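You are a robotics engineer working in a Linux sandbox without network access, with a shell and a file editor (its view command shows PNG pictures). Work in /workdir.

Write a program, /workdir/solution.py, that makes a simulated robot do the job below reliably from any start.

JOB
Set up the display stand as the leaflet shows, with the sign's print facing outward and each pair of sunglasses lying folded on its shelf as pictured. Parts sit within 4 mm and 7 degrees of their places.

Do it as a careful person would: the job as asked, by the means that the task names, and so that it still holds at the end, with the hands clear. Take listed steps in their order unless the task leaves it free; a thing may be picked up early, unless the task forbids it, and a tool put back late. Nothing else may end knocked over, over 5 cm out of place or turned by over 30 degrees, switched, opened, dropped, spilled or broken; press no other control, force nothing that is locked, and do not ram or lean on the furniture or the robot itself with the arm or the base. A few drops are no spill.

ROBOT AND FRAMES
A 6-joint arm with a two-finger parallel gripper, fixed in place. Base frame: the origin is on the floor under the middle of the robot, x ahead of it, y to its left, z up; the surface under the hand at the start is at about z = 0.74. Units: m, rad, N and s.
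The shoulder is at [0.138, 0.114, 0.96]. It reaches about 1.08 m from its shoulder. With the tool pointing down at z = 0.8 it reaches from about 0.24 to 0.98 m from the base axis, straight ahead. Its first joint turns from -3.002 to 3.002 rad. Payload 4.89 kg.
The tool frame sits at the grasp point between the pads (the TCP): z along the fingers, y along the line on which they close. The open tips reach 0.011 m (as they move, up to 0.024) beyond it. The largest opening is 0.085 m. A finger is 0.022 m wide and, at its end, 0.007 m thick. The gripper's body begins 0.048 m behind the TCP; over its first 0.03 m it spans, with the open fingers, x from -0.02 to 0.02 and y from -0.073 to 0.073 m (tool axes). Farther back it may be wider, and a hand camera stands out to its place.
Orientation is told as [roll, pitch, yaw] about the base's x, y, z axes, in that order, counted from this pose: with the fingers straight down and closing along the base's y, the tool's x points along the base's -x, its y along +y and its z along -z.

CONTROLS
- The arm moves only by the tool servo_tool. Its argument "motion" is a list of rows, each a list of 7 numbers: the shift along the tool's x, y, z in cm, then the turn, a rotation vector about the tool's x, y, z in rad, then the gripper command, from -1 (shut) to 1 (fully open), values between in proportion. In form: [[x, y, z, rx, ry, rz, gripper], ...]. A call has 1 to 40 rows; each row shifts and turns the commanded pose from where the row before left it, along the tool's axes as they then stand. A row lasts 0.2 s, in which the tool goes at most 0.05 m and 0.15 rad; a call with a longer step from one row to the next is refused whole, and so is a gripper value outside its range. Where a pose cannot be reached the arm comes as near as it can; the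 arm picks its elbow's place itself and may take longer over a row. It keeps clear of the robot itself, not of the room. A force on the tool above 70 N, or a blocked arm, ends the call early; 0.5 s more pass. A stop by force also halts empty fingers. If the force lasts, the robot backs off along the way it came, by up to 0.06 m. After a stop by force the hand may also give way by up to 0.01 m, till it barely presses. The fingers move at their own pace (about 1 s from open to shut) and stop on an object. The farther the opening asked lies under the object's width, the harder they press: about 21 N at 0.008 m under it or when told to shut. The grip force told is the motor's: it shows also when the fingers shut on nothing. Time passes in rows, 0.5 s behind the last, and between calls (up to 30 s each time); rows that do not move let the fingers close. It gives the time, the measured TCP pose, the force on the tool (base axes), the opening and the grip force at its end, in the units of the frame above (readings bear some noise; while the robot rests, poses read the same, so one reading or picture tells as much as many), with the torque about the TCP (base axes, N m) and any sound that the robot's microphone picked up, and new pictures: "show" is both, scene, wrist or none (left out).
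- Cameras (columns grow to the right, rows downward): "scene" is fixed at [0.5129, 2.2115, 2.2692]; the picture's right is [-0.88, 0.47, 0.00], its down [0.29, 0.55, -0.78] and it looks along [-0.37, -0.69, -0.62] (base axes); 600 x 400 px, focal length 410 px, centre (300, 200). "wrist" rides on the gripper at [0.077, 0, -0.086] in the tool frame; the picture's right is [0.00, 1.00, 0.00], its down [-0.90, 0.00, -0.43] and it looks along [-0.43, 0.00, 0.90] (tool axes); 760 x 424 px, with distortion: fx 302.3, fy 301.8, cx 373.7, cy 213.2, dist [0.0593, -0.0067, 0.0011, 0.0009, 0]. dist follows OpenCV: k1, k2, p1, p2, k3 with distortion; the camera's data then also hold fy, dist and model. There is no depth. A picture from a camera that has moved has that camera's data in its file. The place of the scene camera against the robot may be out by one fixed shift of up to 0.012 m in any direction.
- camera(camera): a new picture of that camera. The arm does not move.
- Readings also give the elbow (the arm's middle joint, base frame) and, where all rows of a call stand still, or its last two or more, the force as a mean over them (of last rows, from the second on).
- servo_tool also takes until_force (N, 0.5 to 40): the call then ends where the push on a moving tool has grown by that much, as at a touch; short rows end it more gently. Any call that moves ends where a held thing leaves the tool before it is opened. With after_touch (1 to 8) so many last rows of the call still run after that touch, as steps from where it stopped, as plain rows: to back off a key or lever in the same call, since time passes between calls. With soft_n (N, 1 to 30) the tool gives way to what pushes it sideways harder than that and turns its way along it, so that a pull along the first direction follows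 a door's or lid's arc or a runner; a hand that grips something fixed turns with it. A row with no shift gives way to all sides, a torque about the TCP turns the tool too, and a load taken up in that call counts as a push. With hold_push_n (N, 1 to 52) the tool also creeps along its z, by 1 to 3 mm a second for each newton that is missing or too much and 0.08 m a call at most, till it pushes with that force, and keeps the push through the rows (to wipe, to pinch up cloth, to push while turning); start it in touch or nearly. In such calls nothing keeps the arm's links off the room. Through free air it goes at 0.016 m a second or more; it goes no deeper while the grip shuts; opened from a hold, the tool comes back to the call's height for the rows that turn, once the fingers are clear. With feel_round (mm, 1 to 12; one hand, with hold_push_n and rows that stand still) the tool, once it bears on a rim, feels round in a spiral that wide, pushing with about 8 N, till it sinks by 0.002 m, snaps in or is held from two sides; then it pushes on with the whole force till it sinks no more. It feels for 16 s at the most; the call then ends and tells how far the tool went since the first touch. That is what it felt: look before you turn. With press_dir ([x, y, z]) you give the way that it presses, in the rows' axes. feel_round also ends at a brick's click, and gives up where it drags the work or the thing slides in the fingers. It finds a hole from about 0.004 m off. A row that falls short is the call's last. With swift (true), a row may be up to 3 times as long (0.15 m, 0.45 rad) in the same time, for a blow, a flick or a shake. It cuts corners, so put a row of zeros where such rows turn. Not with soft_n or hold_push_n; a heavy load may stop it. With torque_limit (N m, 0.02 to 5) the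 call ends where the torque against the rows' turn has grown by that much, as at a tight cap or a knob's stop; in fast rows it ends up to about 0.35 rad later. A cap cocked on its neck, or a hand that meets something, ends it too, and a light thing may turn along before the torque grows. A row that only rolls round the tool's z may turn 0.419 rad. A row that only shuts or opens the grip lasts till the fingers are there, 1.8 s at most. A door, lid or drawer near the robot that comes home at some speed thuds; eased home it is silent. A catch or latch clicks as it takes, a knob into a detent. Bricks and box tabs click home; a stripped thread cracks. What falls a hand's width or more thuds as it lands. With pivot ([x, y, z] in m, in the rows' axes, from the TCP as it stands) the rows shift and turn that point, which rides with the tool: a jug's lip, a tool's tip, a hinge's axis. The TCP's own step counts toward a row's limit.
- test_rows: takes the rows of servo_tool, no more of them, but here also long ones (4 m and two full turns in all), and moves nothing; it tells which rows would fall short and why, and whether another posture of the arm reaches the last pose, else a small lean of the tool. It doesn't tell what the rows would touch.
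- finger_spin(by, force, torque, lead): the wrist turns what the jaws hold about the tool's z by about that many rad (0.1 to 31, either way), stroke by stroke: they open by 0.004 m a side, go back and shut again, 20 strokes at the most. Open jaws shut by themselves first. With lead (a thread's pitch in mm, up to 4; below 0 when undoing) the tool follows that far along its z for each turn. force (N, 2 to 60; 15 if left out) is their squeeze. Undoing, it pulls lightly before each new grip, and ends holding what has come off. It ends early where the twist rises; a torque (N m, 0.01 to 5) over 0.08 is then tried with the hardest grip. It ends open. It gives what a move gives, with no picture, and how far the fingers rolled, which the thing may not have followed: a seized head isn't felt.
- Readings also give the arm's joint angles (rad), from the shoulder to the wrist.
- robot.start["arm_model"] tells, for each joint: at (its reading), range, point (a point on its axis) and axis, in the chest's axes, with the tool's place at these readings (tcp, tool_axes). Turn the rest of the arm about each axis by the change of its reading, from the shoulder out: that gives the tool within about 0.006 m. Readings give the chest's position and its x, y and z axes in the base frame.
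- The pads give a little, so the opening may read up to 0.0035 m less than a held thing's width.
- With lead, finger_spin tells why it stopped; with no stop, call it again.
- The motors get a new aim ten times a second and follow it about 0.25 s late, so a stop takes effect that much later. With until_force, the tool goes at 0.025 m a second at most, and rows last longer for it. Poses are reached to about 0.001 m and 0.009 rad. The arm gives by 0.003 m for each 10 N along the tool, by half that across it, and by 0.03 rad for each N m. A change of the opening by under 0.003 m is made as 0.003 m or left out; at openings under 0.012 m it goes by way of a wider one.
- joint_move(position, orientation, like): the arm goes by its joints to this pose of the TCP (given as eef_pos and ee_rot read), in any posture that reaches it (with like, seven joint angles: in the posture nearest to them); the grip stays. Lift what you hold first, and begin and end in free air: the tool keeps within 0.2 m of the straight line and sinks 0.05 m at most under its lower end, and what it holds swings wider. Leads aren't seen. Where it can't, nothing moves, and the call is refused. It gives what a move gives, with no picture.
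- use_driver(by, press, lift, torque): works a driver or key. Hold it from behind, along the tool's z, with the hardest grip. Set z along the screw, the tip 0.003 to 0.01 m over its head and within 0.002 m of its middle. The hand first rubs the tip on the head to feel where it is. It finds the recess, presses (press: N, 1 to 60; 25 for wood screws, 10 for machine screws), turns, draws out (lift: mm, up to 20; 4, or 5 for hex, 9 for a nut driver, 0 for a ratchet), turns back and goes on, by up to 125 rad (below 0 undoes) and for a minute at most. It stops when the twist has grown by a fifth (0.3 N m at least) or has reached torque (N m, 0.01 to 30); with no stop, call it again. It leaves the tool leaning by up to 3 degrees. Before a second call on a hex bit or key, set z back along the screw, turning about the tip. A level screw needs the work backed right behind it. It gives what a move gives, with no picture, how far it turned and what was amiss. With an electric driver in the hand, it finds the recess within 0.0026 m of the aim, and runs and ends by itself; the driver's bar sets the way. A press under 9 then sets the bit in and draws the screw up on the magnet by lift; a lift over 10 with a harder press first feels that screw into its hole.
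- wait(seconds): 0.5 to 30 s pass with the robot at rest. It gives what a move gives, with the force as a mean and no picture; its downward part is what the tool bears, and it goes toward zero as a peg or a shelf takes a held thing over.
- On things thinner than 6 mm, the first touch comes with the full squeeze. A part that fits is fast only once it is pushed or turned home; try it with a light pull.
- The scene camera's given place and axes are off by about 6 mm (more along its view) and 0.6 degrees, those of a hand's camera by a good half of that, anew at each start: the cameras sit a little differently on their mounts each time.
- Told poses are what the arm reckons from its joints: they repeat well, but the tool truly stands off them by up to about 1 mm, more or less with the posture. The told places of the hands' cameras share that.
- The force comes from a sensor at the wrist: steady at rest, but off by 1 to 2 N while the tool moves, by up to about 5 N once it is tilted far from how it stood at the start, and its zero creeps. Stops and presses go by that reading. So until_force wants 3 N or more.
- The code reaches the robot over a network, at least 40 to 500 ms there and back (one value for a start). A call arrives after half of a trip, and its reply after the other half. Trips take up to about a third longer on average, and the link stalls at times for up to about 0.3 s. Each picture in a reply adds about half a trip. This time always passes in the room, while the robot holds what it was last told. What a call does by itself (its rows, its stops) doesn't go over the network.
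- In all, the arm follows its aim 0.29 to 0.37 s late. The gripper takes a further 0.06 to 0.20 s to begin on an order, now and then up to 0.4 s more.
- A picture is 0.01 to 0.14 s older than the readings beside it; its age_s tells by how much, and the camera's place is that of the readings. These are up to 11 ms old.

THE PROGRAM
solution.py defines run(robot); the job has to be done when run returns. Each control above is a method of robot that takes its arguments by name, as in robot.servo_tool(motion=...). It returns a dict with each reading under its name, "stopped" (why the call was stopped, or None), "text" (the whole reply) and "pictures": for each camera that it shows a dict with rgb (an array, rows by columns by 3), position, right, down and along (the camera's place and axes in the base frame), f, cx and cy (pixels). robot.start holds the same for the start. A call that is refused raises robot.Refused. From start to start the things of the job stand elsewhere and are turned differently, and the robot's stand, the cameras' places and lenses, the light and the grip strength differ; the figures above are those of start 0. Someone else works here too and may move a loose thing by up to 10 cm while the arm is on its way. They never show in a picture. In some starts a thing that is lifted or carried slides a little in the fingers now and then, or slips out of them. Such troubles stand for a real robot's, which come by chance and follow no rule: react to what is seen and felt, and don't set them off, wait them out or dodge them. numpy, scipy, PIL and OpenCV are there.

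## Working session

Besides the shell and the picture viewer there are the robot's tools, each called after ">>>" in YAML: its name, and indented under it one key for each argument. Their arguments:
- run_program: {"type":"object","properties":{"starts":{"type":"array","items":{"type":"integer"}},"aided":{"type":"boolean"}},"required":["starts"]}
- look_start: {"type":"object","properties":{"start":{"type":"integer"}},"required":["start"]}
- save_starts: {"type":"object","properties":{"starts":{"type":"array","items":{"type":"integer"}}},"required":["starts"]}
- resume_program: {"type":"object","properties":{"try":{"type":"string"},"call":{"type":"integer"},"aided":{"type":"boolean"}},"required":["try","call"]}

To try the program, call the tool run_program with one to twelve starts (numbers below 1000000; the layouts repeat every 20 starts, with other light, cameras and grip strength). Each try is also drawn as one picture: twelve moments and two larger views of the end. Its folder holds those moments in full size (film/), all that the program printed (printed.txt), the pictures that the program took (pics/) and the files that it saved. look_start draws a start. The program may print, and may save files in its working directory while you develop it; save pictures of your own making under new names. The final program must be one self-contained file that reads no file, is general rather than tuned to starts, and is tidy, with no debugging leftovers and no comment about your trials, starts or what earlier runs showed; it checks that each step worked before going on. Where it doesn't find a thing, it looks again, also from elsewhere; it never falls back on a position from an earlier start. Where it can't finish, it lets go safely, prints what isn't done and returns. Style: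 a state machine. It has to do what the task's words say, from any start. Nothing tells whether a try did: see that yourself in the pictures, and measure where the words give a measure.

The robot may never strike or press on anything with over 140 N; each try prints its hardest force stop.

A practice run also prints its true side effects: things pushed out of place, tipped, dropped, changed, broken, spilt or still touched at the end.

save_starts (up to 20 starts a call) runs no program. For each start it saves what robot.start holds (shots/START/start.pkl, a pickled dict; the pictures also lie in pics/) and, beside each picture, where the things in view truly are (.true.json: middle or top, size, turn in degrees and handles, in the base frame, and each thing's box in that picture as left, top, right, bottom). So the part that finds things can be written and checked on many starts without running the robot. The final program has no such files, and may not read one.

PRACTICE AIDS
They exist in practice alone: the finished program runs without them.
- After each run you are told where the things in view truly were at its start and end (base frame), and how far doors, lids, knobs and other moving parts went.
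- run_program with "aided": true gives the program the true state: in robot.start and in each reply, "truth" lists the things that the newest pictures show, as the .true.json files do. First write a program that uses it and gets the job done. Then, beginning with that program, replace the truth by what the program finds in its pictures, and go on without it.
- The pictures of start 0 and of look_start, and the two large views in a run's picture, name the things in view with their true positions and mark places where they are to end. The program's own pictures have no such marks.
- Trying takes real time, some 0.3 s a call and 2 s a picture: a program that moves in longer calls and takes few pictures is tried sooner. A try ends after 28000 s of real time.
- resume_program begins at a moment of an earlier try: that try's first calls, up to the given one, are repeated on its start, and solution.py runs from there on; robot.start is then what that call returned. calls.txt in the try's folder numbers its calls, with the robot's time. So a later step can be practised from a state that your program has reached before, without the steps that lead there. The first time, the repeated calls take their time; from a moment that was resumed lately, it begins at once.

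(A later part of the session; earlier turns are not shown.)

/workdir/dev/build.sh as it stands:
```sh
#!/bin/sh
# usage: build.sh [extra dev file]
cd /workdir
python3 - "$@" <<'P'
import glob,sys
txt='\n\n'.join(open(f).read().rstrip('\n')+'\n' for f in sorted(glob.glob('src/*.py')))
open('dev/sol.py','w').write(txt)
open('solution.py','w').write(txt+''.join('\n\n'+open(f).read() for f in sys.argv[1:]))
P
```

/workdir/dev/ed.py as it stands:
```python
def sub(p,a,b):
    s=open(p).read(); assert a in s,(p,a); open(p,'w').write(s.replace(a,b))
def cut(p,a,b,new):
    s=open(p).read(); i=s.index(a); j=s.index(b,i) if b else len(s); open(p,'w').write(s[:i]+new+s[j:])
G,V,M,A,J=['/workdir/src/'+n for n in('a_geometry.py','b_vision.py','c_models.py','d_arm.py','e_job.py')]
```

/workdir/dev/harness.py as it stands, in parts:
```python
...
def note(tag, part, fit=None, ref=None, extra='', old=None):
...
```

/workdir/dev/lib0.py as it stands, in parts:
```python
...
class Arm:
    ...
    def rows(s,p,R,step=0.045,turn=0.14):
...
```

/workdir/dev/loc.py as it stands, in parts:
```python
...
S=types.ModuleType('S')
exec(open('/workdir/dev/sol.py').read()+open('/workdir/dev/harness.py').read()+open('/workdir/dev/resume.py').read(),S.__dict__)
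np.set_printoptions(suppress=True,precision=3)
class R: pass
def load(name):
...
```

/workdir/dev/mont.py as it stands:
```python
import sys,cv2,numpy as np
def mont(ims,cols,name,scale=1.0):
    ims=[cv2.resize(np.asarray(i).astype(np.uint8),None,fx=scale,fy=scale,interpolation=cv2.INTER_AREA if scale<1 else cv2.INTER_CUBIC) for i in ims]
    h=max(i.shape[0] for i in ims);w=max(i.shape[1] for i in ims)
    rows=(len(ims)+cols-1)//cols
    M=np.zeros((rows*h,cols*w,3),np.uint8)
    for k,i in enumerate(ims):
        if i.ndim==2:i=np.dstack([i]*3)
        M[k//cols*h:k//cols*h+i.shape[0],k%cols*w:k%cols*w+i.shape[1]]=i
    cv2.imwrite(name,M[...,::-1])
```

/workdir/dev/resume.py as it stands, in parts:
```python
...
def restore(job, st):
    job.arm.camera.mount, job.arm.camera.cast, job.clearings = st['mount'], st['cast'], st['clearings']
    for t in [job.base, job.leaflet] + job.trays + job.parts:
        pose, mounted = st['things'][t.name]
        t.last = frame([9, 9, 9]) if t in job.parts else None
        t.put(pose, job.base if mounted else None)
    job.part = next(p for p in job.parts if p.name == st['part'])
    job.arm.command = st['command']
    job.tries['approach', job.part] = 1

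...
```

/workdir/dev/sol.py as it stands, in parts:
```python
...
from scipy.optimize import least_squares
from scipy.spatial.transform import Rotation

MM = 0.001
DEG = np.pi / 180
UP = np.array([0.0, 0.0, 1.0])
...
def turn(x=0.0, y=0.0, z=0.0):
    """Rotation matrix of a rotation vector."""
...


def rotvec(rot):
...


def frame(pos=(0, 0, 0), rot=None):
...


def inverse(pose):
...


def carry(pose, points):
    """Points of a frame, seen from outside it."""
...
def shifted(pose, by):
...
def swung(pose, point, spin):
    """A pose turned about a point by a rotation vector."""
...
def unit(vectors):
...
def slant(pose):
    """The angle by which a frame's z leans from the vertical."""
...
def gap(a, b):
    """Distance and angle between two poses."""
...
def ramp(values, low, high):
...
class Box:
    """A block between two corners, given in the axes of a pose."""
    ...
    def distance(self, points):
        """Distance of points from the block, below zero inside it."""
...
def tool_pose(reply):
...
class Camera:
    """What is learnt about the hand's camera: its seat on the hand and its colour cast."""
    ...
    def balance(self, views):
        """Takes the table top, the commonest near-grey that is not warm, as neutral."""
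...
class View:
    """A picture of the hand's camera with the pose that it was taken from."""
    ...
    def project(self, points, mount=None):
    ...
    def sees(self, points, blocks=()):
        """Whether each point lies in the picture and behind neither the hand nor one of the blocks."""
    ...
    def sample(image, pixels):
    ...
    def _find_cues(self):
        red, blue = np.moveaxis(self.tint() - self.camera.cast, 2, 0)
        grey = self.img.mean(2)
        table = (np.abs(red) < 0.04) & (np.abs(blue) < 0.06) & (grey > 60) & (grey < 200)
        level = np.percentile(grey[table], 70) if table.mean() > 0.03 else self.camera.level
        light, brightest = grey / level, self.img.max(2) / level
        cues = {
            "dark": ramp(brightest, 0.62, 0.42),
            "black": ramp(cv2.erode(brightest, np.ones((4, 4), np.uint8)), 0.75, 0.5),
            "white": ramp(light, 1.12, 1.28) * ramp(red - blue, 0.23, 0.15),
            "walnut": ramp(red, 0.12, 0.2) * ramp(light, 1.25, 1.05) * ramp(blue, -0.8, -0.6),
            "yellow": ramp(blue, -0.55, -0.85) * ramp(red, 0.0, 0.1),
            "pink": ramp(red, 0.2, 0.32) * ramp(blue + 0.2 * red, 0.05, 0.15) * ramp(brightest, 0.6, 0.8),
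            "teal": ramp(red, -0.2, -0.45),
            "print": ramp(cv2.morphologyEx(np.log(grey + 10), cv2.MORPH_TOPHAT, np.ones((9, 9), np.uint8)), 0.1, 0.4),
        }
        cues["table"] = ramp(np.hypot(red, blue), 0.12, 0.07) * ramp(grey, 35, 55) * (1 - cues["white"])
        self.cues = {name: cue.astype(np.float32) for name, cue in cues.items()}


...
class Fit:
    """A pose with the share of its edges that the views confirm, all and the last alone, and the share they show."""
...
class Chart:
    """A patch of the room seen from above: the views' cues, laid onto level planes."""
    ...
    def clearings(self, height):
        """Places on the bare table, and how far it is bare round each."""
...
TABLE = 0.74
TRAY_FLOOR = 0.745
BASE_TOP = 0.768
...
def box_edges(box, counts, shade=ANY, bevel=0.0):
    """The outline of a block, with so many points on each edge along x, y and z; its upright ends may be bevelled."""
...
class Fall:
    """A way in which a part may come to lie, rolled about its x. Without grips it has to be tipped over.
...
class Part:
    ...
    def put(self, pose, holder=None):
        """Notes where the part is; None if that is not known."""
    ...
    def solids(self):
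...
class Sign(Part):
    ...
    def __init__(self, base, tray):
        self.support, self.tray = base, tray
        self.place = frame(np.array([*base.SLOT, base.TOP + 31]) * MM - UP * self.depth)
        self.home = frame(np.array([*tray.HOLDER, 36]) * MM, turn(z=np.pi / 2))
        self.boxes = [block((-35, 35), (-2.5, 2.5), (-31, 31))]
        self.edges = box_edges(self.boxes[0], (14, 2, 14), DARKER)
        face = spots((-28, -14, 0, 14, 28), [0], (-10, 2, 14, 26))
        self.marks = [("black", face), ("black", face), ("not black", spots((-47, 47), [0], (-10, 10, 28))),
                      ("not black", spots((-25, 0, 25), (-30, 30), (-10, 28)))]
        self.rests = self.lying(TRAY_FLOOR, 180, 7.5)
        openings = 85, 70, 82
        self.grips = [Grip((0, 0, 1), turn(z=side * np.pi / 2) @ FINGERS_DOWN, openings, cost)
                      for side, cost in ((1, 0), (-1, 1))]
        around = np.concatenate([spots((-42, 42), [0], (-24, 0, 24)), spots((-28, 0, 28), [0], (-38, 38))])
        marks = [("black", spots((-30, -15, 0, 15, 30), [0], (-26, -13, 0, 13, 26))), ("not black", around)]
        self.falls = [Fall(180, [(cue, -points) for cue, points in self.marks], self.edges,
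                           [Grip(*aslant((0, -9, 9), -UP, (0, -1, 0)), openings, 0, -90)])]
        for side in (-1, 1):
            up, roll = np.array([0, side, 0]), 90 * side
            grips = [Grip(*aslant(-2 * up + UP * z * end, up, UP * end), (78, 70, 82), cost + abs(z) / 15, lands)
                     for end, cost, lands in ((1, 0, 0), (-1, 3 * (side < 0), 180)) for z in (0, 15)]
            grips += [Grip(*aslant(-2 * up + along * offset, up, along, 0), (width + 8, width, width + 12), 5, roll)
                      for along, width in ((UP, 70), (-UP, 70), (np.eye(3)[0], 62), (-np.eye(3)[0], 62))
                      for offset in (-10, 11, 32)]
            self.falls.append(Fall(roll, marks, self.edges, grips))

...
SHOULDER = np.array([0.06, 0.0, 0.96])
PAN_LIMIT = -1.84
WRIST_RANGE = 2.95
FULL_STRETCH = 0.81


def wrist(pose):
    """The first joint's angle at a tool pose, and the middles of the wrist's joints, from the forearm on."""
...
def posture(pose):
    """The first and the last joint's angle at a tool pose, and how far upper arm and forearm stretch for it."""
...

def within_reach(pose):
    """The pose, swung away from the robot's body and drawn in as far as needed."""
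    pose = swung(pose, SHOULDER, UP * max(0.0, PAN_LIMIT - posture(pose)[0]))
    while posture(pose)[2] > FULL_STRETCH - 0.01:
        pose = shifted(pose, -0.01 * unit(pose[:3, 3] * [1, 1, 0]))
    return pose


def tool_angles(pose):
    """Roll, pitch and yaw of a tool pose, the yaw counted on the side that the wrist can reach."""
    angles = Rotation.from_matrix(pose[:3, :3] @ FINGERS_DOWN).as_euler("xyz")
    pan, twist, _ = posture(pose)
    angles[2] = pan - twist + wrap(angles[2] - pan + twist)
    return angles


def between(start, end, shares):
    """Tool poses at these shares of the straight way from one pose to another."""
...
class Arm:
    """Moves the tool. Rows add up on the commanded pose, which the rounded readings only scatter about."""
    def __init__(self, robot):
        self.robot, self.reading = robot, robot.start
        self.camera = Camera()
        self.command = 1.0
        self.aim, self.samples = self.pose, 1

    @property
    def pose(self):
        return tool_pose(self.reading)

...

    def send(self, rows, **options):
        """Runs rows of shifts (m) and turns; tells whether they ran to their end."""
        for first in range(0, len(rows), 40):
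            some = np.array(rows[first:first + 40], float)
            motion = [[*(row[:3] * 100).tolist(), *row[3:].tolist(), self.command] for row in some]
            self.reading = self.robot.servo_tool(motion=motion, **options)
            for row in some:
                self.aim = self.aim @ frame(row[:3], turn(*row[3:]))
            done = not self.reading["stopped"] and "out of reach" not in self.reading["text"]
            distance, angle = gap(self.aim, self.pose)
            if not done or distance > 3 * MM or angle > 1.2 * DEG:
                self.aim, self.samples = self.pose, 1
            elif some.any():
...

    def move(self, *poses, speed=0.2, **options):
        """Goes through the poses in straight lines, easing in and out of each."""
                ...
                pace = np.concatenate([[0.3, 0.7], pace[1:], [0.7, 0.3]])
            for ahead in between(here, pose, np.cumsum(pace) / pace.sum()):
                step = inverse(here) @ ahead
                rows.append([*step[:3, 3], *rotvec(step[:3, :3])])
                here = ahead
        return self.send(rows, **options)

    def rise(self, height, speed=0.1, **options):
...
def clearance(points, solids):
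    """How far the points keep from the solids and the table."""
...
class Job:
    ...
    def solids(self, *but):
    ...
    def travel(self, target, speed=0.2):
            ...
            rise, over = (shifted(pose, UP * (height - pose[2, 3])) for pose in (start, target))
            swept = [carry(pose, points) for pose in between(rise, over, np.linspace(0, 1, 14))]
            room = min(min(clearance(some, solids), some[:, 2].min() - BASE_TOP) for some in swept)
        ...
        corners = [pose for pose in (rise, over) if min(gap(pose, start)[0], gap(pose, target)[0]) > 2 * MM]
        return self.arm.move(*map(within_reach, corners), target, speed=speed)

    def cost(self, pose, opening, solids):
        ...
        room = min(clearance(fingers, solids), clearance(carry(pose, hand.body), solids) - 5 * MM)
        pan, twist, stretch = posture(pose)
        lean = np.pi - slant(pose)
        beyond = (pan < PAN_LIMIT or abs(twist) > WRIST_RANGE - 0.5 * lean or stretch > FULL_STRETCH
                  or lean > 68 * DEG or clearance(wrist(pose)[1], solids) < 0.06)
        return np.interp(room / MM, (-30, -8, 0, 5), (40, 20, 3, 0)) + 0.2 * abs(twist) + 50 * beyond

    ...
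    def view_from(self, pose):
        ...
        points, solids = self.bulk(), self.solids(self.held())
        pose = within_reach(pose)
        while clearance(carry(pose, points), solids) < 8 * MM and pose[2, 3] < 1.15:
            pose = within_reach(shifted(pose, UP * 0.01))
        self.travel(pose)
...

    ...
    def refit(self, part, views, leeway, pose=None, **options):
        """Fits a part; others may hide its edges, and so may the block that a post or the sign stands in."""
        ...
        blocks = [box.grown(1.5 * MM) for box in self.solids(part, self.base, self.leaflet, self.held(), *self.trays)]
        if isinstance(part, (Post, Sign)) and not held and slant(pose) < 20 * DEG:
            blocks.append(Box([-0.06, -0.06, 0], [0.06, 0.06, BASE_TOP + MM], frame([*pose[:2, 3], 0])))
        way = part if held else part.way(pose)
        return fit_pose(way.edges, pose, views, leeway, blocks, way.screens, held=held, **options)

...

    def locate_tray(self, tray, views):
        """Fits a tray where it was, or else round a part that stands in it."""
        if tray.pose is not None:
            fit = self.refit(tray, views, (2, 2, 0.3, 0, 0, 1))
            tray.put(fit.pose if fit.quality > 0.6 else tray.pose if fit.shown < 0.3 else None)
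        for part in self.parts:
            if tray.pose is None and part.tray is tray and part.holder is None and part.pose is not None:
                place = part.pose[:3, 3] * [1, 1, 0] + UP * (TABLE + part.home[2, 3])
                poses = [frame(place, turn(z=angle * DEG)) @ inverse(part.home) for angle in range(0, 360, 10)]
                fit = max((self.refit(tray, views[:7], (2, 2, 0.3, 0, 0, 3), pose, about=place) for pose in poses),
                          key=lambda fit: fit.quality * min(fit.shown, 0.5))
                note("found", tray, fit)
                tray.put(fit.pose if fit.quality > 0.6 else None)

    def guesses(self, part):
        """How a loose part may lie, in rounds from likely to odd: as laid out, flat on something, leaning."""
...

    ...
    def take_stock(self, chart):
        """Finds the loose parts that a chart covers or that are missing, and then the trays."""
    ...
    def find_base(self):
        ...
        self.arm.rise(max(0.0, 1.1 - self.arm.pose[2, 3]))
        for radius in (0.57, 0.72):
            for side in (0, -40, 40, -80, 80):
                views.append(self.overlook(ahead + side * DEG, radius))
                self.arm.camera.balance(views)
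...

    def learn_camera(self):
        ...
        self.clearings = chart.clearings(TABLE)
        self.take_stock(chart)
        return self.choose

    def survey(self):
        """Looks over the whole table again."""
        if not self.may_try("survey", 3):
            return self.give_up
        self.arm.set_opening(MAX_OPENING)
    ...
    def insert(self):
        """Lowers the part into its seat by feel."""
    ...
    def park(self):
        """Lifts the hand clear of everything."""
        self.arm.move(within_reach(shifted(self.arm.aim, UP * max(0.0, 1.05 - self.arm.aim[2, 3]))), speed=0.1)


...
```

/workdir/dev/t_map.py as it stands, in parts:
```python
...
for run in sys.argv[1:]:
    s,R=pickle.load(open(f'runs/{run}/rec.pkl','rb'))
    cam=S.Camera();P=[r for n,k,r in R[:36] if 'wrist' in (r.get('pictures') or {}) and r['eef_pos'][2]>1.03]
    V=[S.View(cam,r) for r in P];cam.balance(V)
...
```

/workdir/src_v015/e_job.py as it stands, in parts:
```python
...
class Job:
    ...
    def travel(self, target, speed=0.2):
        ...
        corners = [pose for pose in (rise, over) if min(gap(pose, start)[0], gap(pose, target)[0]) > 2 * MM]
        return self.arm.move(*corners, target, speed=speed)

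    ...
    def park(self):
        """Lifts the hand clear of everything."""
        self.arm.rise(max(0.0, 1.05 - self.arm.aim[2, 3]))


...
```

View /workdir/dev/a.png

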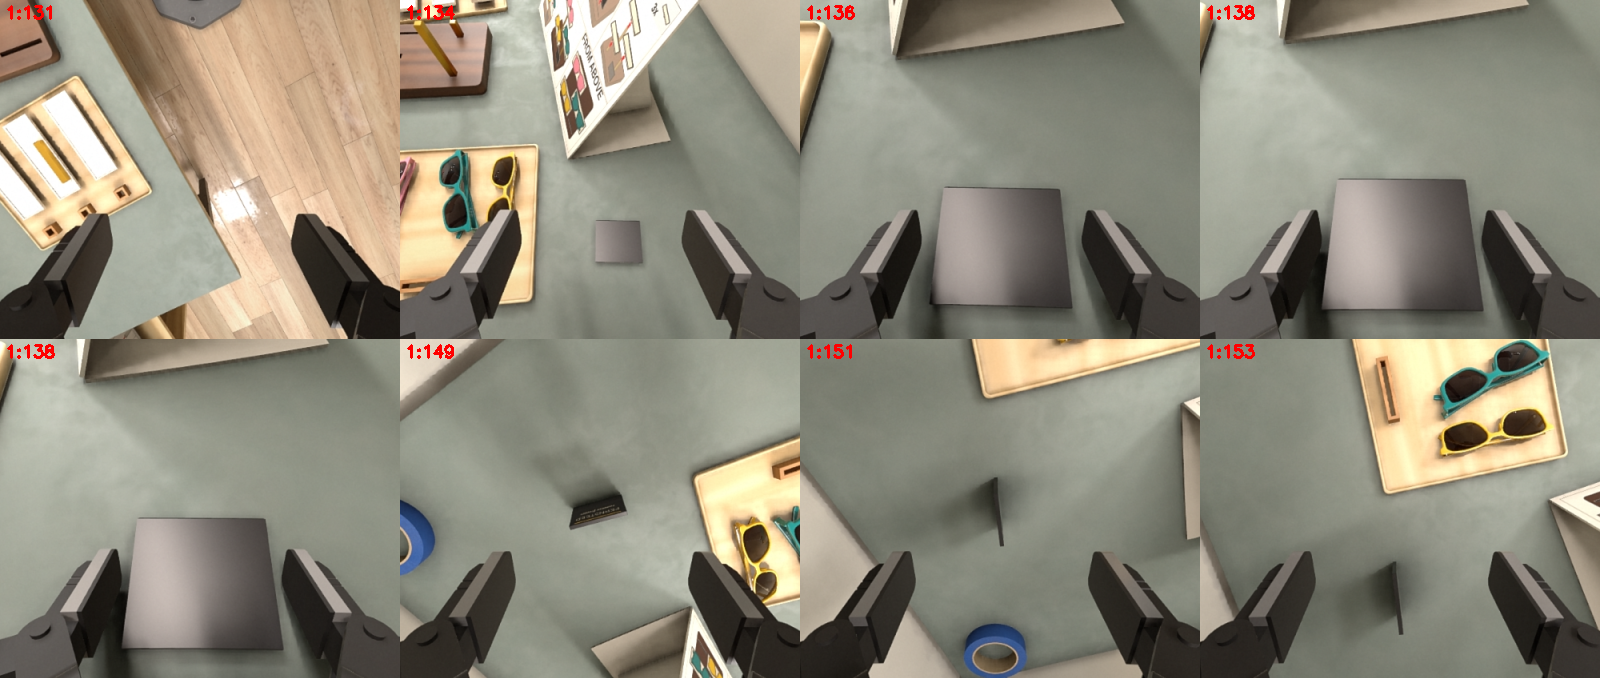

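```bash
cd /workdir && python3 - <<'E'
import sys; sys.path.insert(0,'dev')
from ed import *
cut(A,'def within_reach(pose):','def tool_angles(pose):','')
sub(A,'FULL_STRETCH = 0.81\n','FULL_STRETCH = 0.8\n')
sub(G,'from scipy.spatial.transform import Rotation\n','from scipy.spatial import ConvexHull\nfrom scipy.spatial.transform import Rotation\n')
sub(A,'''        self.aim, self.samples = self.pose, 1

    @property
    def pose(self):''','''        self.aim, self.samples = self.pose, 1
        self.keep_within([], [np.zeros(2)], 2.0)

    @property
    def pose(self):''')
sub(A,'''    def send(self, rows, **options):''','''    def keep_within(self, places, middles, radius):
        """Takes it that walls may stand anywhere outside these places and the circles round these middles."""
        angles = np.arange(0, 360, 15) * DEG
        circle = radius * np.stack([np.cos(angles), np.sin(angles)], 1)
        self.walls = ConvexHull(np.concatenate([*places, *(middle + circle for middle in middles)])).equations

    def confined(self, pose):
        """The pose, drawn away from the robot's body, from the walls and from full stretch as far as needed."""
        for _ in range(6):
            pan, _, stretch = posture(pose)
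            points = np.concatenate([wrist(pose)[1], carry(pose, [[0, 0, 0], [0.04, 0, -0.1]])])
            depths = (points[:, :2] @ self.walls[:, :2].T + self.walls[:, 2]).max(0) + 0.1
            if pan > PAN_LIMIT and stretch < FULL_STRETCH and depths.max() < 0:
                break
            pose = shifted(pose, -max(0.0, depths.max()) * np.array([*self.walls[depths.argmax(), :2], 0]))
            pose = shifted(pose, -max(0.0, stretch - FULL_STRETCH) * unit(pose[:3, 3] * [1, 1, 0]))
            pose = swung(pose, SHOULDER, UP * max(0.0, PAN_LIMIT - pan))
        return pose

    def send(self, rows, **options):''')
sub(A,'''            for ahead in between(here, pose, np.cumsum(pace) / pace.sum()):
                step = inverse(here) @ ahead
                rows.append([*step[:3, 3], *rotvec(step[:3, :3])])
                here = ahead
''','''            for ahead in map(self.confined, between(here, pose, np.cumsum(pace) / pace.sum())):
                count = int(np.max(np.divide(gap(here, ahead), (0.046, 0.145)))) + 1
                for there in between(here, ahead, np.arange(1, count + 1) / count):
                    step = inverse(here) @ there
                    rows.append([*step[:3, 3], *rotvec(step[:3, :3])])
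                    here = there
''')
sub(J,'''            swept = [carry(pose, points) for pose in between(rise, over, np.linspace(0, 1, 14))]''',
'''            swept = [carry(self.arm.confined(pose), points) for pose in between(rise, over, np.linspace(0, 1, 14))]''')
sub(J,"self.arm.move(*map(within_reach, corners), target, speed=speed)","self.arm.move(*corners, target, speed=speed)")
sub(J,'''        pan, twist, stretch = posture(pose)
        lean = np.pi - slant(pose)
        beyond = (pan < PAN_LIMIT or abs(twist) > WRIST_RANGE - 0.5 * lean or stretch > FULL_STRETCH
                  or lean > 68 * DEG or clearance(wrist(pose)[1], solids) < 0.06)
''','''        twist, lean = posture(pose)[1], np.pi - slant(pose)
        beyond = (abs(twist) > WRIST_RANGE - 0.5 * lean or lean > 68 * DEG or self.arm.confined(pose) is not pose
                  or clearance(wrist(pose)[1], solids) < 0.06)
''')
sub(J,"pose = within_reach(pose)","pose = self.arm.confined(pose)")
sub(J,"pose = within_reach(shifted(pose, UP * 0.01))","pose = self.arm.confined(shifted(pose, UP * 0.01))")
sub(J,"self.arm.move(within_reach(shifted(self.arm.aim, UP * max(0.0, 1.05 - self.arm.aim[2, 3]))), speed=0.1)","self.arm.rise(max(0.0, 1.05 - self.arm.aim[2, 3]))")
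sub(J,'''        self.take_stock(chart)
        return self.choose

    def survey''','''        self.take_stock(chart)
        places, room = self.clearings
        middles = [thing.pose[:2, 3] for thing in [base] + self.parts if thing.pose is not None]
        self.arm.keep_within([places[room > 0.012, :2]], middles + [np.zeros(2)], 0.29)
        return self.choose

    def survey''')
sub(J,'''        for radius in (0.57, 0.72):
            for side in (0, -40, 40, -80, 80):
''','''        for radius, sides in ((0.57, (0, -40, 40)), (0.72, (0, -40, 40)), (0.57, (70, -70))):
            for side in sides:
''')
sub(J,'''        if isinstance(part, (Post, Sign)) and not held and slant(pose) < 20 * DEG:
            blocks.append(Box([-0.06, -0.06, 0], [0.06, 0.06, BASE_TOP + MM], frame([*pose[:2, 3], 0])))
''','''        if part.tray and not held and slant(pose) < 20 * DEG:
            foot = np.array([*pose[:2, 3], TRAY_FLOOR])
            if part.tray.pose is None or min(box.distance(foot) for box in self.base.solids() + part.tray.solids()) < MM:
                blocks.append(Box([-0.06, -0.06, 0], [0.06, 0.06, BASE_TOP + MM], frame(foot * [1, 1, 0])))
''')
cut(J,'    def locate_tray(self','    def guesses(self','''    def locate_tray(self, tray, views):
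        """Fits a tray where it was, or else round a part that stands in it."""
        fit = Fit(None) if tray.pose is None else self.refit(tray, views, (2, 2, 0.3, 0, 0, 1))
        for part in self.parts:
            doubted = fit.quality < 0.6 and (tray.pose is None or fit.shown > 0.3)
            if doubted and part.tray is tray and part.holder is None and part.pose is not None:
                place = part.pose[:3, 3] * [1, 1, 0] + UP * (TABLE + part.home[2, 3])
                poses = [frame(place, turn(z=angle * DEG)) @ inverse(part.home) for angle in range(0, 360, 10)]
                fit = max((self.refit(tray, views[:7], (2, 2, 0.3, 0, 0, 3), pose, about=place) for pose in poses),
                          key=lambda fit: fit.quality * min(fit.shown, 0.5))
                note("found", tray, fit)
        if fit.quality >= 0.6 and fit.shown > 0.15:
            tray.put(fit.pose)

''')
sub(M,"self.falls.append(Fall(roll, marks, self.edges, grips))","self.falls.append(Fall(roll, marks, box_edges(self.boxes[0], (14, 2, 14)), grips))")
sub('dev/resume.py',"    job.part = next(","""    places, room = job.clearings
    middles = [t.pose[:2, 3] for t in [job.base] + job.parts if t.pose is not None and t.name != st['part']]
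    job.arm.keep_within([places[room > 0.012, :2]], middles + [np.zeros(2)], 0.29)
    job.part = next(""")
E
dev/build.sh; grep -n within_reach src/*; cat dev/t_survey.py
```

```text
import sys,time
from replay import *
for run in sys.argv[1:]:
    t=time.time()
    S,job,cap=replay(run,True,40)
    print(run,'%.0fs'%(time.time()-t))
    for l in S.LOG:
        if 'tray' in l or 'sample' in l or 'base?' in l or 'near' in l[:14] or 'between' in l or ('merit' in l and float(l.split('merit')[1].split()[0])<.72): print('  ',l[:130])
    del S,job,cap
```

```bash
cd /workdir && cat > dev/t_hull.py <<'E'
from loc import *
import glob,json
ims=[]
for run in sys.argv[1:]:
    s,RR=pickle.load(open(f'runs/{run}/rec.pkl','rb'))
    r0=R();r0.start=s;arm=S.Arm(r0)
    cam=S.Camera();P=[r for n,k,r in RR[:36] if 'wrist' in (r.get('pictures') or {})][:13]
    V=[S.View(cam,r) for r in P];cam.balance(V)
    n=int(run.split('start')[1])%20
    base=[t for f in glob.glob(f'shots/{n}/**/*scene*.true.json',recursive=True) for t in json.load(open(f))['things'] if 'walnut' in t['name']][0]['centre']
    ch=S.Chart(V,np.array(base),0.55,4*S.MM);places,room=ch.clearings(S.TABLE)
    arm.keep_within([places[room>0.012,:2]],[np.array(base[:2]),np.zeros(2)],0.29)
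    x,y=np.meshgrid(np.arange(1.3,-0.5,-.006),np.arange(0.9,-1.3,-.006),indexing='ij');pl=np.stack([x,y,np.full_like(x,.74)],-1)
    tot=np.zeros(x.shape+(3,));n=np.zeros(x.shape)+1e-6
    for v in V[:8]:
        px=v.project(pl);ok=v.sees(pl.reshape(-1,3)).reshape(x.shape)
        tot+=v.sample(np.ascontiguousarray(v.img),px)*ok[...,None];n+=ok
    im=np.ascontiguousarray((tot/n[...,None]).astype(np.uint8))
    d=(pl[...,:2]@arm.walls[:,:2].T+arm.walls[:,2]).max(-1)
    im[np.abs(d)<.004]=(255,0,0);im[np.abs(d+.1)<.003]=(0,255,0)
    pt=lambda p:(int((0.9-p[1])/.006),int((1.3-p[0])/.006))
    for p in places[room>.012]: im[pt(p)[::-1]]=(0,0,255)
    moved=[(i+1,round(S.gap(p,arm.confined(p))[0]*1000)) for i,p in enumerate(S.tool_pose(r) for n_,k,r in RR) if arm.confined(p) is not p]
    print(run,moved[:12])
    cv2.putText(im,run,(5,18),0,.55,(255,0,0),2);ims.append(im);del RR
mont(ims,4,'/workdir/dev/a.png')
E
python3 dev/t_hull.py 017_start1 013_start6 015_start14 014_start3 015_start19 015_start17 014_start2 013_start7 016_start11 016_start18 015_start13 015_start16
```

```text
017_start1 [(262, 79), (263, 79), (264, 88), (265, 86), (266, 86), (267, 28), (268, 28), (269, 50), (270, 50), (271, 27), (272, 27), (273, 85)]
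013_start6 []
015_start14 []
014_start3 []
015_start19 []
015_start17 []
014_start2 []
013_start7 []
016_start11 [(73, 0)]
016_start18 []
015_start13 []
015_start16 []
```

View /workdir/dev/a.png

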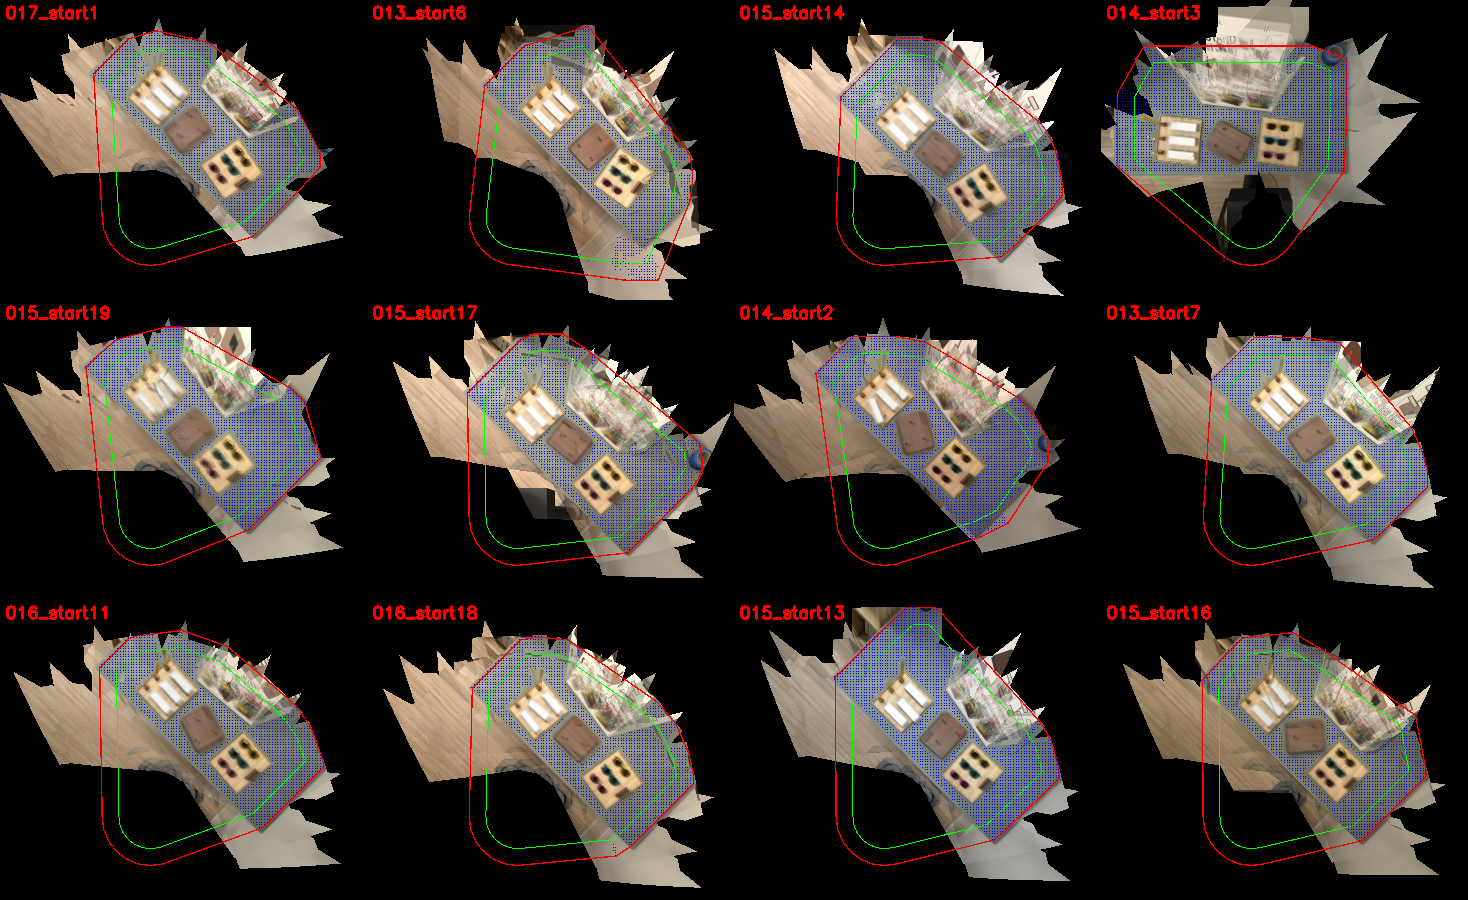

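```bash
cd /workdir && python3 - <<'E'
import sys; sys.path.insert(0,'dev')
from ed import *
sub(V,'''ramp(np.hypot(red, blue), 0.12, 0.07) * ramp(grey, 35, 55) * (1 - cues["white"])''','''ramp(np.hypot(1.6 * red, blue), 0.12, 0.07) * ramp(grey, 35, 55) * (1 - cues["white"])''')
E
dev/build.sh; python3 dev/t_hull.py 017_start1 013_start6 015_start14 014_start3 015_start19 015_start17 014_start2 013_start7 016_start11 016_start18 015_start13 015_start16 013_start5 013_start9 014_start10 015_start30 | grep -v '\[\]'
```

```text
017_start1 [(262, 79), (263, 79), (264, 88), (265, 86), (266, 86), (267, 28), (268, 28), (269, 50), (270, 50), (271, 27), (272, 27), (273, 85)]
016_start11 [(73, 0)]
```

View /workdir/dev/a.png

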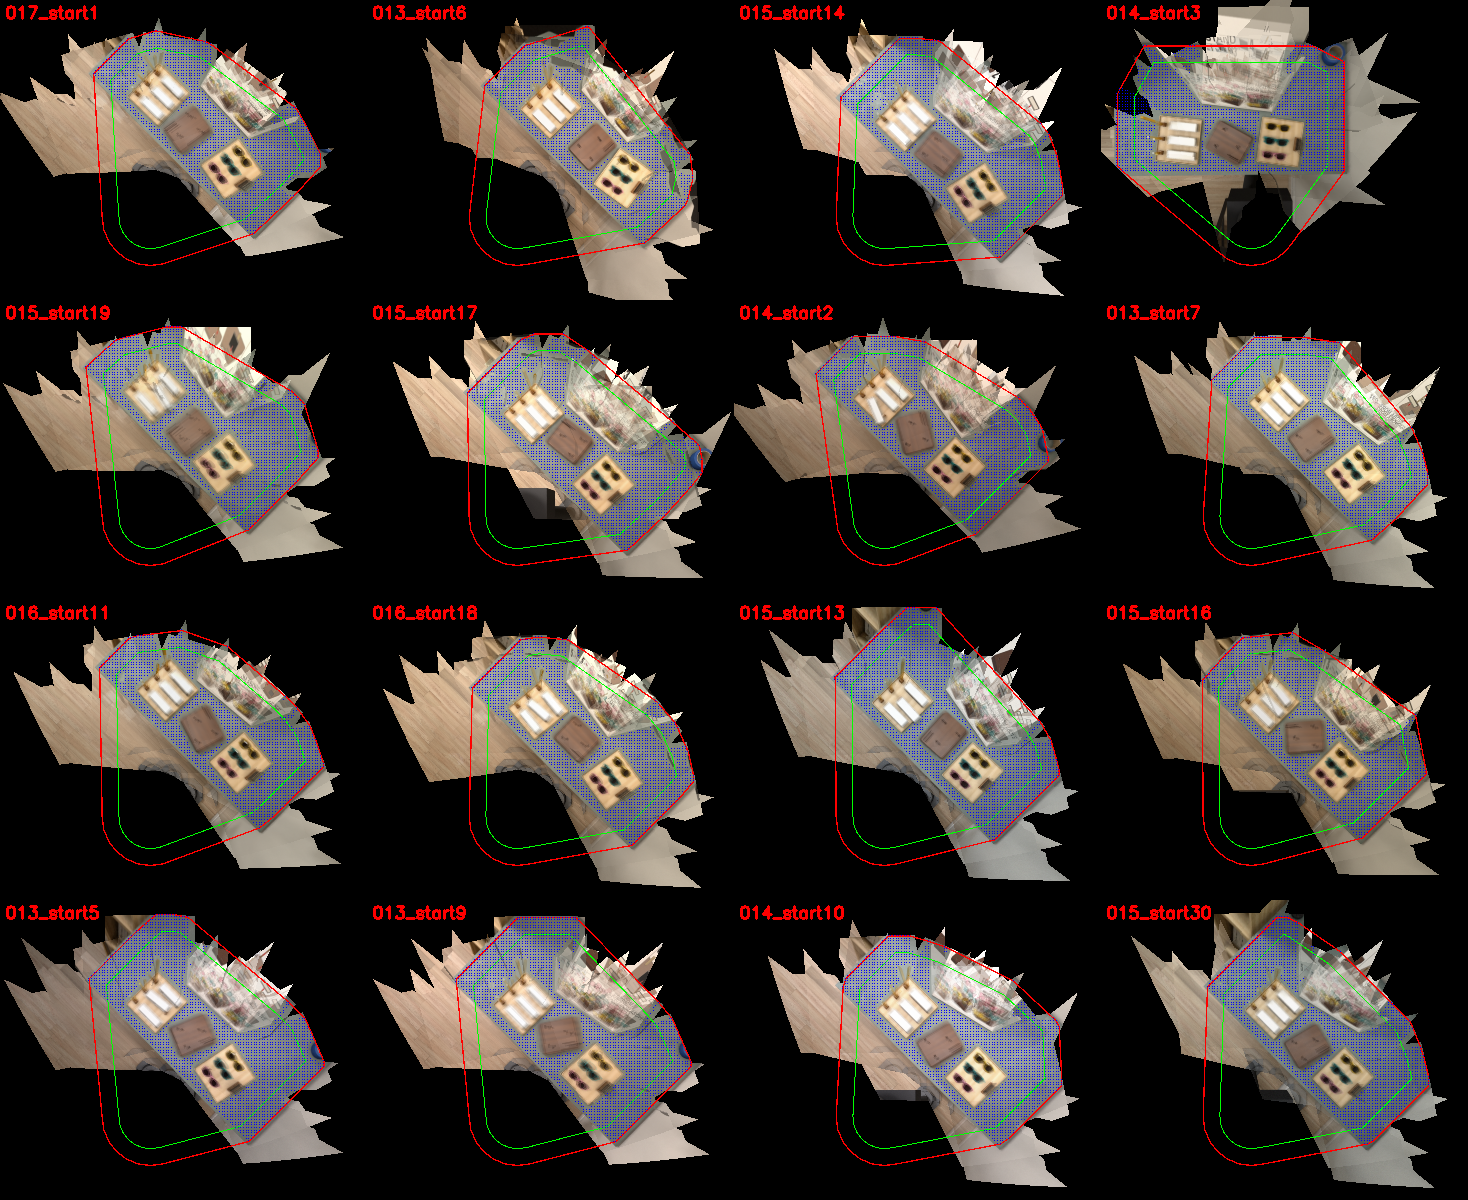

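```bash
cd /workdir; cat > dev/cfg.py <<'E'
SEED = 1
CHANCE = dict(Post=0, Sign=0, Shelf=0.5, Glasses=1)
SHARE = (0.1, 0.9)
CAP = dict(seek=6, approach=8, survey=1)
E
dev/build.sh dev/harness.py dev/cfg.py dev/drop.py
```

```text
(no output)
```

>>> run_program:
  starts: [4,12,15]
  aided: true

```text
start 4: the program ran to its end; ended at 928 s after 400 calls; force stops 0; side effects: none; picture: runs/023_start4/film.png
truly, at the start (base frame, m): walnut display base middle [0.496, -0.254, 0.754], turned 121.0 degrees; short brass post middle [0.694, 0.091, 0.77], turned -135.0 degrees; white display shelf middle [0.574, -0.024, 0.756], turned 53.0 degrees; yellow sunglasses middle [0.339, -0.478, 0.763], turned -144.0 degrees; medium brass post middle [0.752, 0.033, 0.787], turned -135.0 degrees; white display shelf middle [0.664, -0.056, 0.756], turned -135.0 degrees; teal sunglasses middle [0.292, -0.412, 0.765], turned -144.0 degrees; tall brass post middle [0.811, -0.026, 0.805], turned -135.0 degrees; white display shelf middle [0.723, -0.115, 0.756], turned -135.0 degrees; pink sunglasses middle [0.242, -0.344, 0.763], turned -144.0 degrees; black name sign middle [0.193, -0.483, 0.776], turned 126.0 degrees; post tray middle [0.685, -0.035, 0.751], turned -135.0 degrees; display leaflet middle [0.719, -0.447, 0.873], turned -136.0 degrees
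truly, at the end (base frame, m): walnut display base middle [0.496, -0.254, 0.754], turned 121.0 degrees; white display shelf middle [0.475, -0.332, 0.864], turned -60.0 degrees; yellow sunglasses middle [0.557, -0.419, 0.744], turned 50.0 degrees; medium brass post middle [0.464, -0.208, 0.79], turned -149.0 degrees; white display shelf middle [0.568, -0.276, 0.794], turned 121.0 degrees; teal sunglasses middle [0.291, -0.412, 0.765], turned -144.0 degrees; tall brass post middle [0.475, -0.331, 0.808], turned -150.0 degrees; white display shelf middle [0.47, -0.219, 0.833], turned 122.0 degrees; pink sunglasses middle [0.478, -0.329, 0.89], turned 121.0 degrees; black name sign middle [0.515, -0.165, 0.779], turned 121.0 degrees; pink sunglasses inner arm middle [0.471, -0.337, 0.879], turned to -0.0 degrees (shut 0.0, open 86.0); pink sunglasses outer arm middle [0.468, -0.331, 0.875], turned to 0.7 degrees (shut 0.0, open 86.0); yellow sunglasses outer arm middle [0.563, -0.419, 0.762], turned to 0.7 degrees (shut 0.0, open 86.0); yellow sunglasses inner arm middle [0.56, -0.426, 0.758], turned to -0.0 degrees (shut 0.0, open 86.0); display leaflet middle [0.719, -0.447, 0.873], turned -136.0 degrees; post tray middle [0.685, -0.035, 0.751], turned -135.0 degrees
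truly, parts that move: yellow sunglasses outer arm turns from 0 (shut) to 86 (open) degrees: 0.7 at the start, 0.7 to 0.7 on the way, 0.7 at the end; teal sunglasses outer arm turns from 0 (shut) to 86 (open) degrees: -0 at the start, -0 to -0 on the way, -0 at the end; teal sunglasses inner arm turns from 0 (shut) to 86 (open) degrees: -0 at the start, -0 to -0 on the way, -0 at the end; pink sunglasses outer arm turns from 0 (shut) to 86 (open) degrees: 0.7 at the start, 0.7 to 0.7 on the way, 0.7 at the end; yellow sunglasses inner arm turns from 0 (shut) to 86 (open) degrees: -0 at the start, -0 to -0 on the way, -0 at the end; pink sunglasses inner arm turns from 0 (shut) to 86 (open) degrees: -0 at the start, -0 to 0.1 on the way, -0 at the end

start 12: the program ran to its end; ended at 1375 s after 590 calls; force stops 0; side effects: none; picture: runs/023_start12/film.png
truly, at the start (base frame, m): walnut display base middle [0.521, -0.24, 0.754], turned -31.0 degrees; white display shelf middle [0.605, 0.003, 0.756], turned -135.0 degrees; yellow sunglasses middle [0.344, -0.484, 0.763], turned -140.0 degrees; medium brass post middle [0.752, 0.033, 0.787], turned -135.0 degrees; white display shelf middle [0.664, -0.056, 0.756], turned -135.0 degrees; teal sunglasses middle [0.293, -0.42, 0.765], turned -141.0 degrees; tall brass post middle [0.811, -0.026, 0.805], turned -135.0 degrees; white display shelf middle [0.723, -0.115, 0.756], turned -135.0 degrees; pink sunglasses middle [0.239, -0.356, 0.763], turned -140.0 degrees; black name sign middle [0.198, -0.497, 0.776], turned 129.0 degrees; pink sunglasses inner arm middle [0.249, -0.361, 0.752], turned to -0.0 degrees (shut 0.0, open 86.0); sample tray middle [0.269, -0.439, 0.749],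 turned -141.0 degrees; teal sunglasses outer arm middle [0.293, -0.433, 0.748], turned to -0.0 degrees (shut 0.0, open 86.0); teal sunglasses inner arm middle [0.305, -0.423, 0.752], turned to -0.0 degrees (shut 0.0, open 86.0); yellow sunglasses inner arm middle [0.354, -0.49, 0.752], turned to -0.0 degrees (shut 0.0, open 86.0); yellow sunglasses outer arm middle [0.348, -0.494, 0.748], turned to 0.7 degrees (shut 0.0, open 86.0)
truly, at the end (base frame, m): walnut display base middle [0.524, -0.24, 0.754], turned -31.0 degrees; white display shelf middle [0.45, -0.254, 0.806], turned 149.0 degrees; yellow sunglasses middle [0.561, -0.276, 0.788], turned -37.0 degrees; white display shelf middle [0.574, -0.266, 0.829], turned -34.0 degrees; teal sunglasses middle [0.559, -0.403, 0.762], turned -146.0 degrees; tall brass post middle [0.506, -0.162, 0.808], turned -121.0 degrees; white display shelf middle [0.506, -0.162, 0.864], turned 148.0 degrees; pink sunglasses middle [0.506, -0.168, 0.89], turned -33.0 degrees; black name sign middle [0.549, -0.328, 0.779], turned -31.0 degrees; pink sunglasses inner arm middle [0.508, -0.158, 0.879], turned to -0.0 degrees (shut 0.0, open 86.0); pink sunglasses outer arm middle [0.513, -0.162, 0.875], turned to 0.7 degrees (shut 0.0, open 86.0); teal sunglasses inner arm middle [0.558, -0.388, 0.752], turned to 0.0 degrees (shut 0.0, open 86.0); teal sunglasses outer arm middle [0.543, -0.393, 0.753], turned to -0.0 degrees (shut 0.0, open 86.0); display leaflet middle [0.652, -0.475, 0.873], turned -138.0 degrees; post tray middle [0.685, -0.035, 0.751], turned -135.0 degrees
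truly, parts that move: pink sunglasses inner arm turns from 0 (shut) to 86 (open) degrees: -0 at the start, -0 to 0.3 on the way, -0 at the end; teal sunglasses outer arm turns from 0 (shut) to 86 (open) degrees: -0 at the start, -0 to -0 on the way, -0 at the end; teal sunglasses inner arm turns from 0 (shut) to 86 (open) degrees: -0 at the start, -0 to -0 on the way, 0 at the end; yellow sunglasses inner arm turns from 0 (shut) to 86 (open) degrees: -0 at the start, -0 to 0.1 on the way, -0 at the end; yellow sunglasses outer arm turns from 0 (shut) to 86 (open) degrees: 0.7 at the start, 0.5 to 1 on the way, 0.8 at the end; pink sunglasses outer arm turns from 0 (shut) to 86 (open) degrees: 0.7 at the start, 0.1 to 8.4 on the way, 0.7 at the end

start 15: the program ran to its end; ended at 881 s after 379 calls; force stops 0; side effects: none; picture: runs/023_start15/film.png
truly, at the start (base frame, m): walnut display base middle [0.383, -0.364, 0.754], turned -47.0 degrees; short brass post middle [0.615, -0.05, 0.77], turned -133.0 degrees; white display shelf middle [0.53, -0.142, 0.756], turned -133.0 degrees; yellow sunglasses middle [0.283, -0.611, 0.763], turned -133.0 degrees; medium brass post middle [0.676, -0.106, 0.787], turned -133.0 degrees; white display shelf middle [0.591, -0.198, 0.756], turned -133.0 degrees; teal sunglasses middle [0.224, -0.554, 0.765], turned -134.0 degrees; tall brass post middle [0.737, -0.163, 0.805], turned -133.0 degrees; white display shelf middle [0.652, -0.254, 0.756], turned -133.0 degrees; post tray middle [0.612, -0.176, 0.751], turned -133.0 degrees
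truly, at the end (base frame, m): walnut display base middle [0.384, -0.364, 0.754], turned -47.0 degrees; white display shelf middle [0.309, -0.357, 0.794], turned 133.0 degrees; yellow sunglasses middle [0.299, -0.435, 0.76], turned -48.0 degrees; white display shelf middle [0.425, -0.403, 0.829], turned 134.0 degrees; teal sunglasses middle [0.421, -0.407, 0.857], turned -46.0 degrees; tall brass post middle [0.388, -0.284, 0.808], turned -137.0 degrees; white display shelf middle [0.388, -0.284, 0.864], turned 133.0 degrees; pink sunglasses middle [0.385, -0.289, 0.89], turned -48.0 degrees; black name sign middle [0.383, -0.455, 0.779], turned -47.0 degrees; pink sunglasses inner arm middle [0.39, -0.279, 0.879], turned to -0.0 degrees (shut 0.0, open 86.0); pink sunglasses outer arm middle [0.394, -0.284, 0.875], turned to 0.7 degrees (shut 0.0, open 86.0); teal sunglasses inner arm middle [0.423, -0.395, 0.844], turned to -0.0 degrees (shut 0.0, open 86.0); teal sunglasses outer arm middle [0.433, -0.406, 0.84], turned to -0.0 degrees (shut 0.0, open 86.0); yellow sunglasses inner arm middle [0.29, -0.439, 0.749], turned to -0.0 degrees (shut 0.0, open 86.0); yellow sunglasses outer arm middle [0.29, -0.447, 0.749], turned to 0.8 degrees (shut 0.0, open 86.0); post tray middle [0.612, -0.176, 0.751], turned -133.0 degrees
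truly, parts that move: teal sunglasses outer arm turns from 0 (shut) to 86 (open) degrees: -0 at the start, -0 to 0.3 on the way, -0 at the end; teal sunglasses inner arm turns from 0 (shut) to 86 (open) degrees: -0 at the start, -0 to 0.3 on the way, -0 at the end; yellow sunglasses outer arm turns from 0 (shut) to 86 (open) degrees: 0.7 at the start, 0.7 to 0.9 on the way, 0.8 at the end; pink sunglasses inner arm turns from 0 (shut) to 86 (open) degrees: -0 at the start, -0 to 0.1 on the way, -0 at the end; pink sunglasses outer arm turns from 0 (shut) to 86 (open) degrees: 0.7 at the start, 0.1 to 1 on the way, 0.7 at the end; brown sample box right lid wing turns from 90 (shut) to 0 (open) degrees: 0 at the start, 0 to 0 on the way, 0 at the end; brown sample box right back ear turns from 90 (shut) to 0 (open) degrees: 0 at the start, 0 to 0 on the way, 0 at the end; brown sample box lid turns from 90 (shut) to 0 (open) degrees: 0 at the start, 0 to 0 on the way, 0 at the end
```

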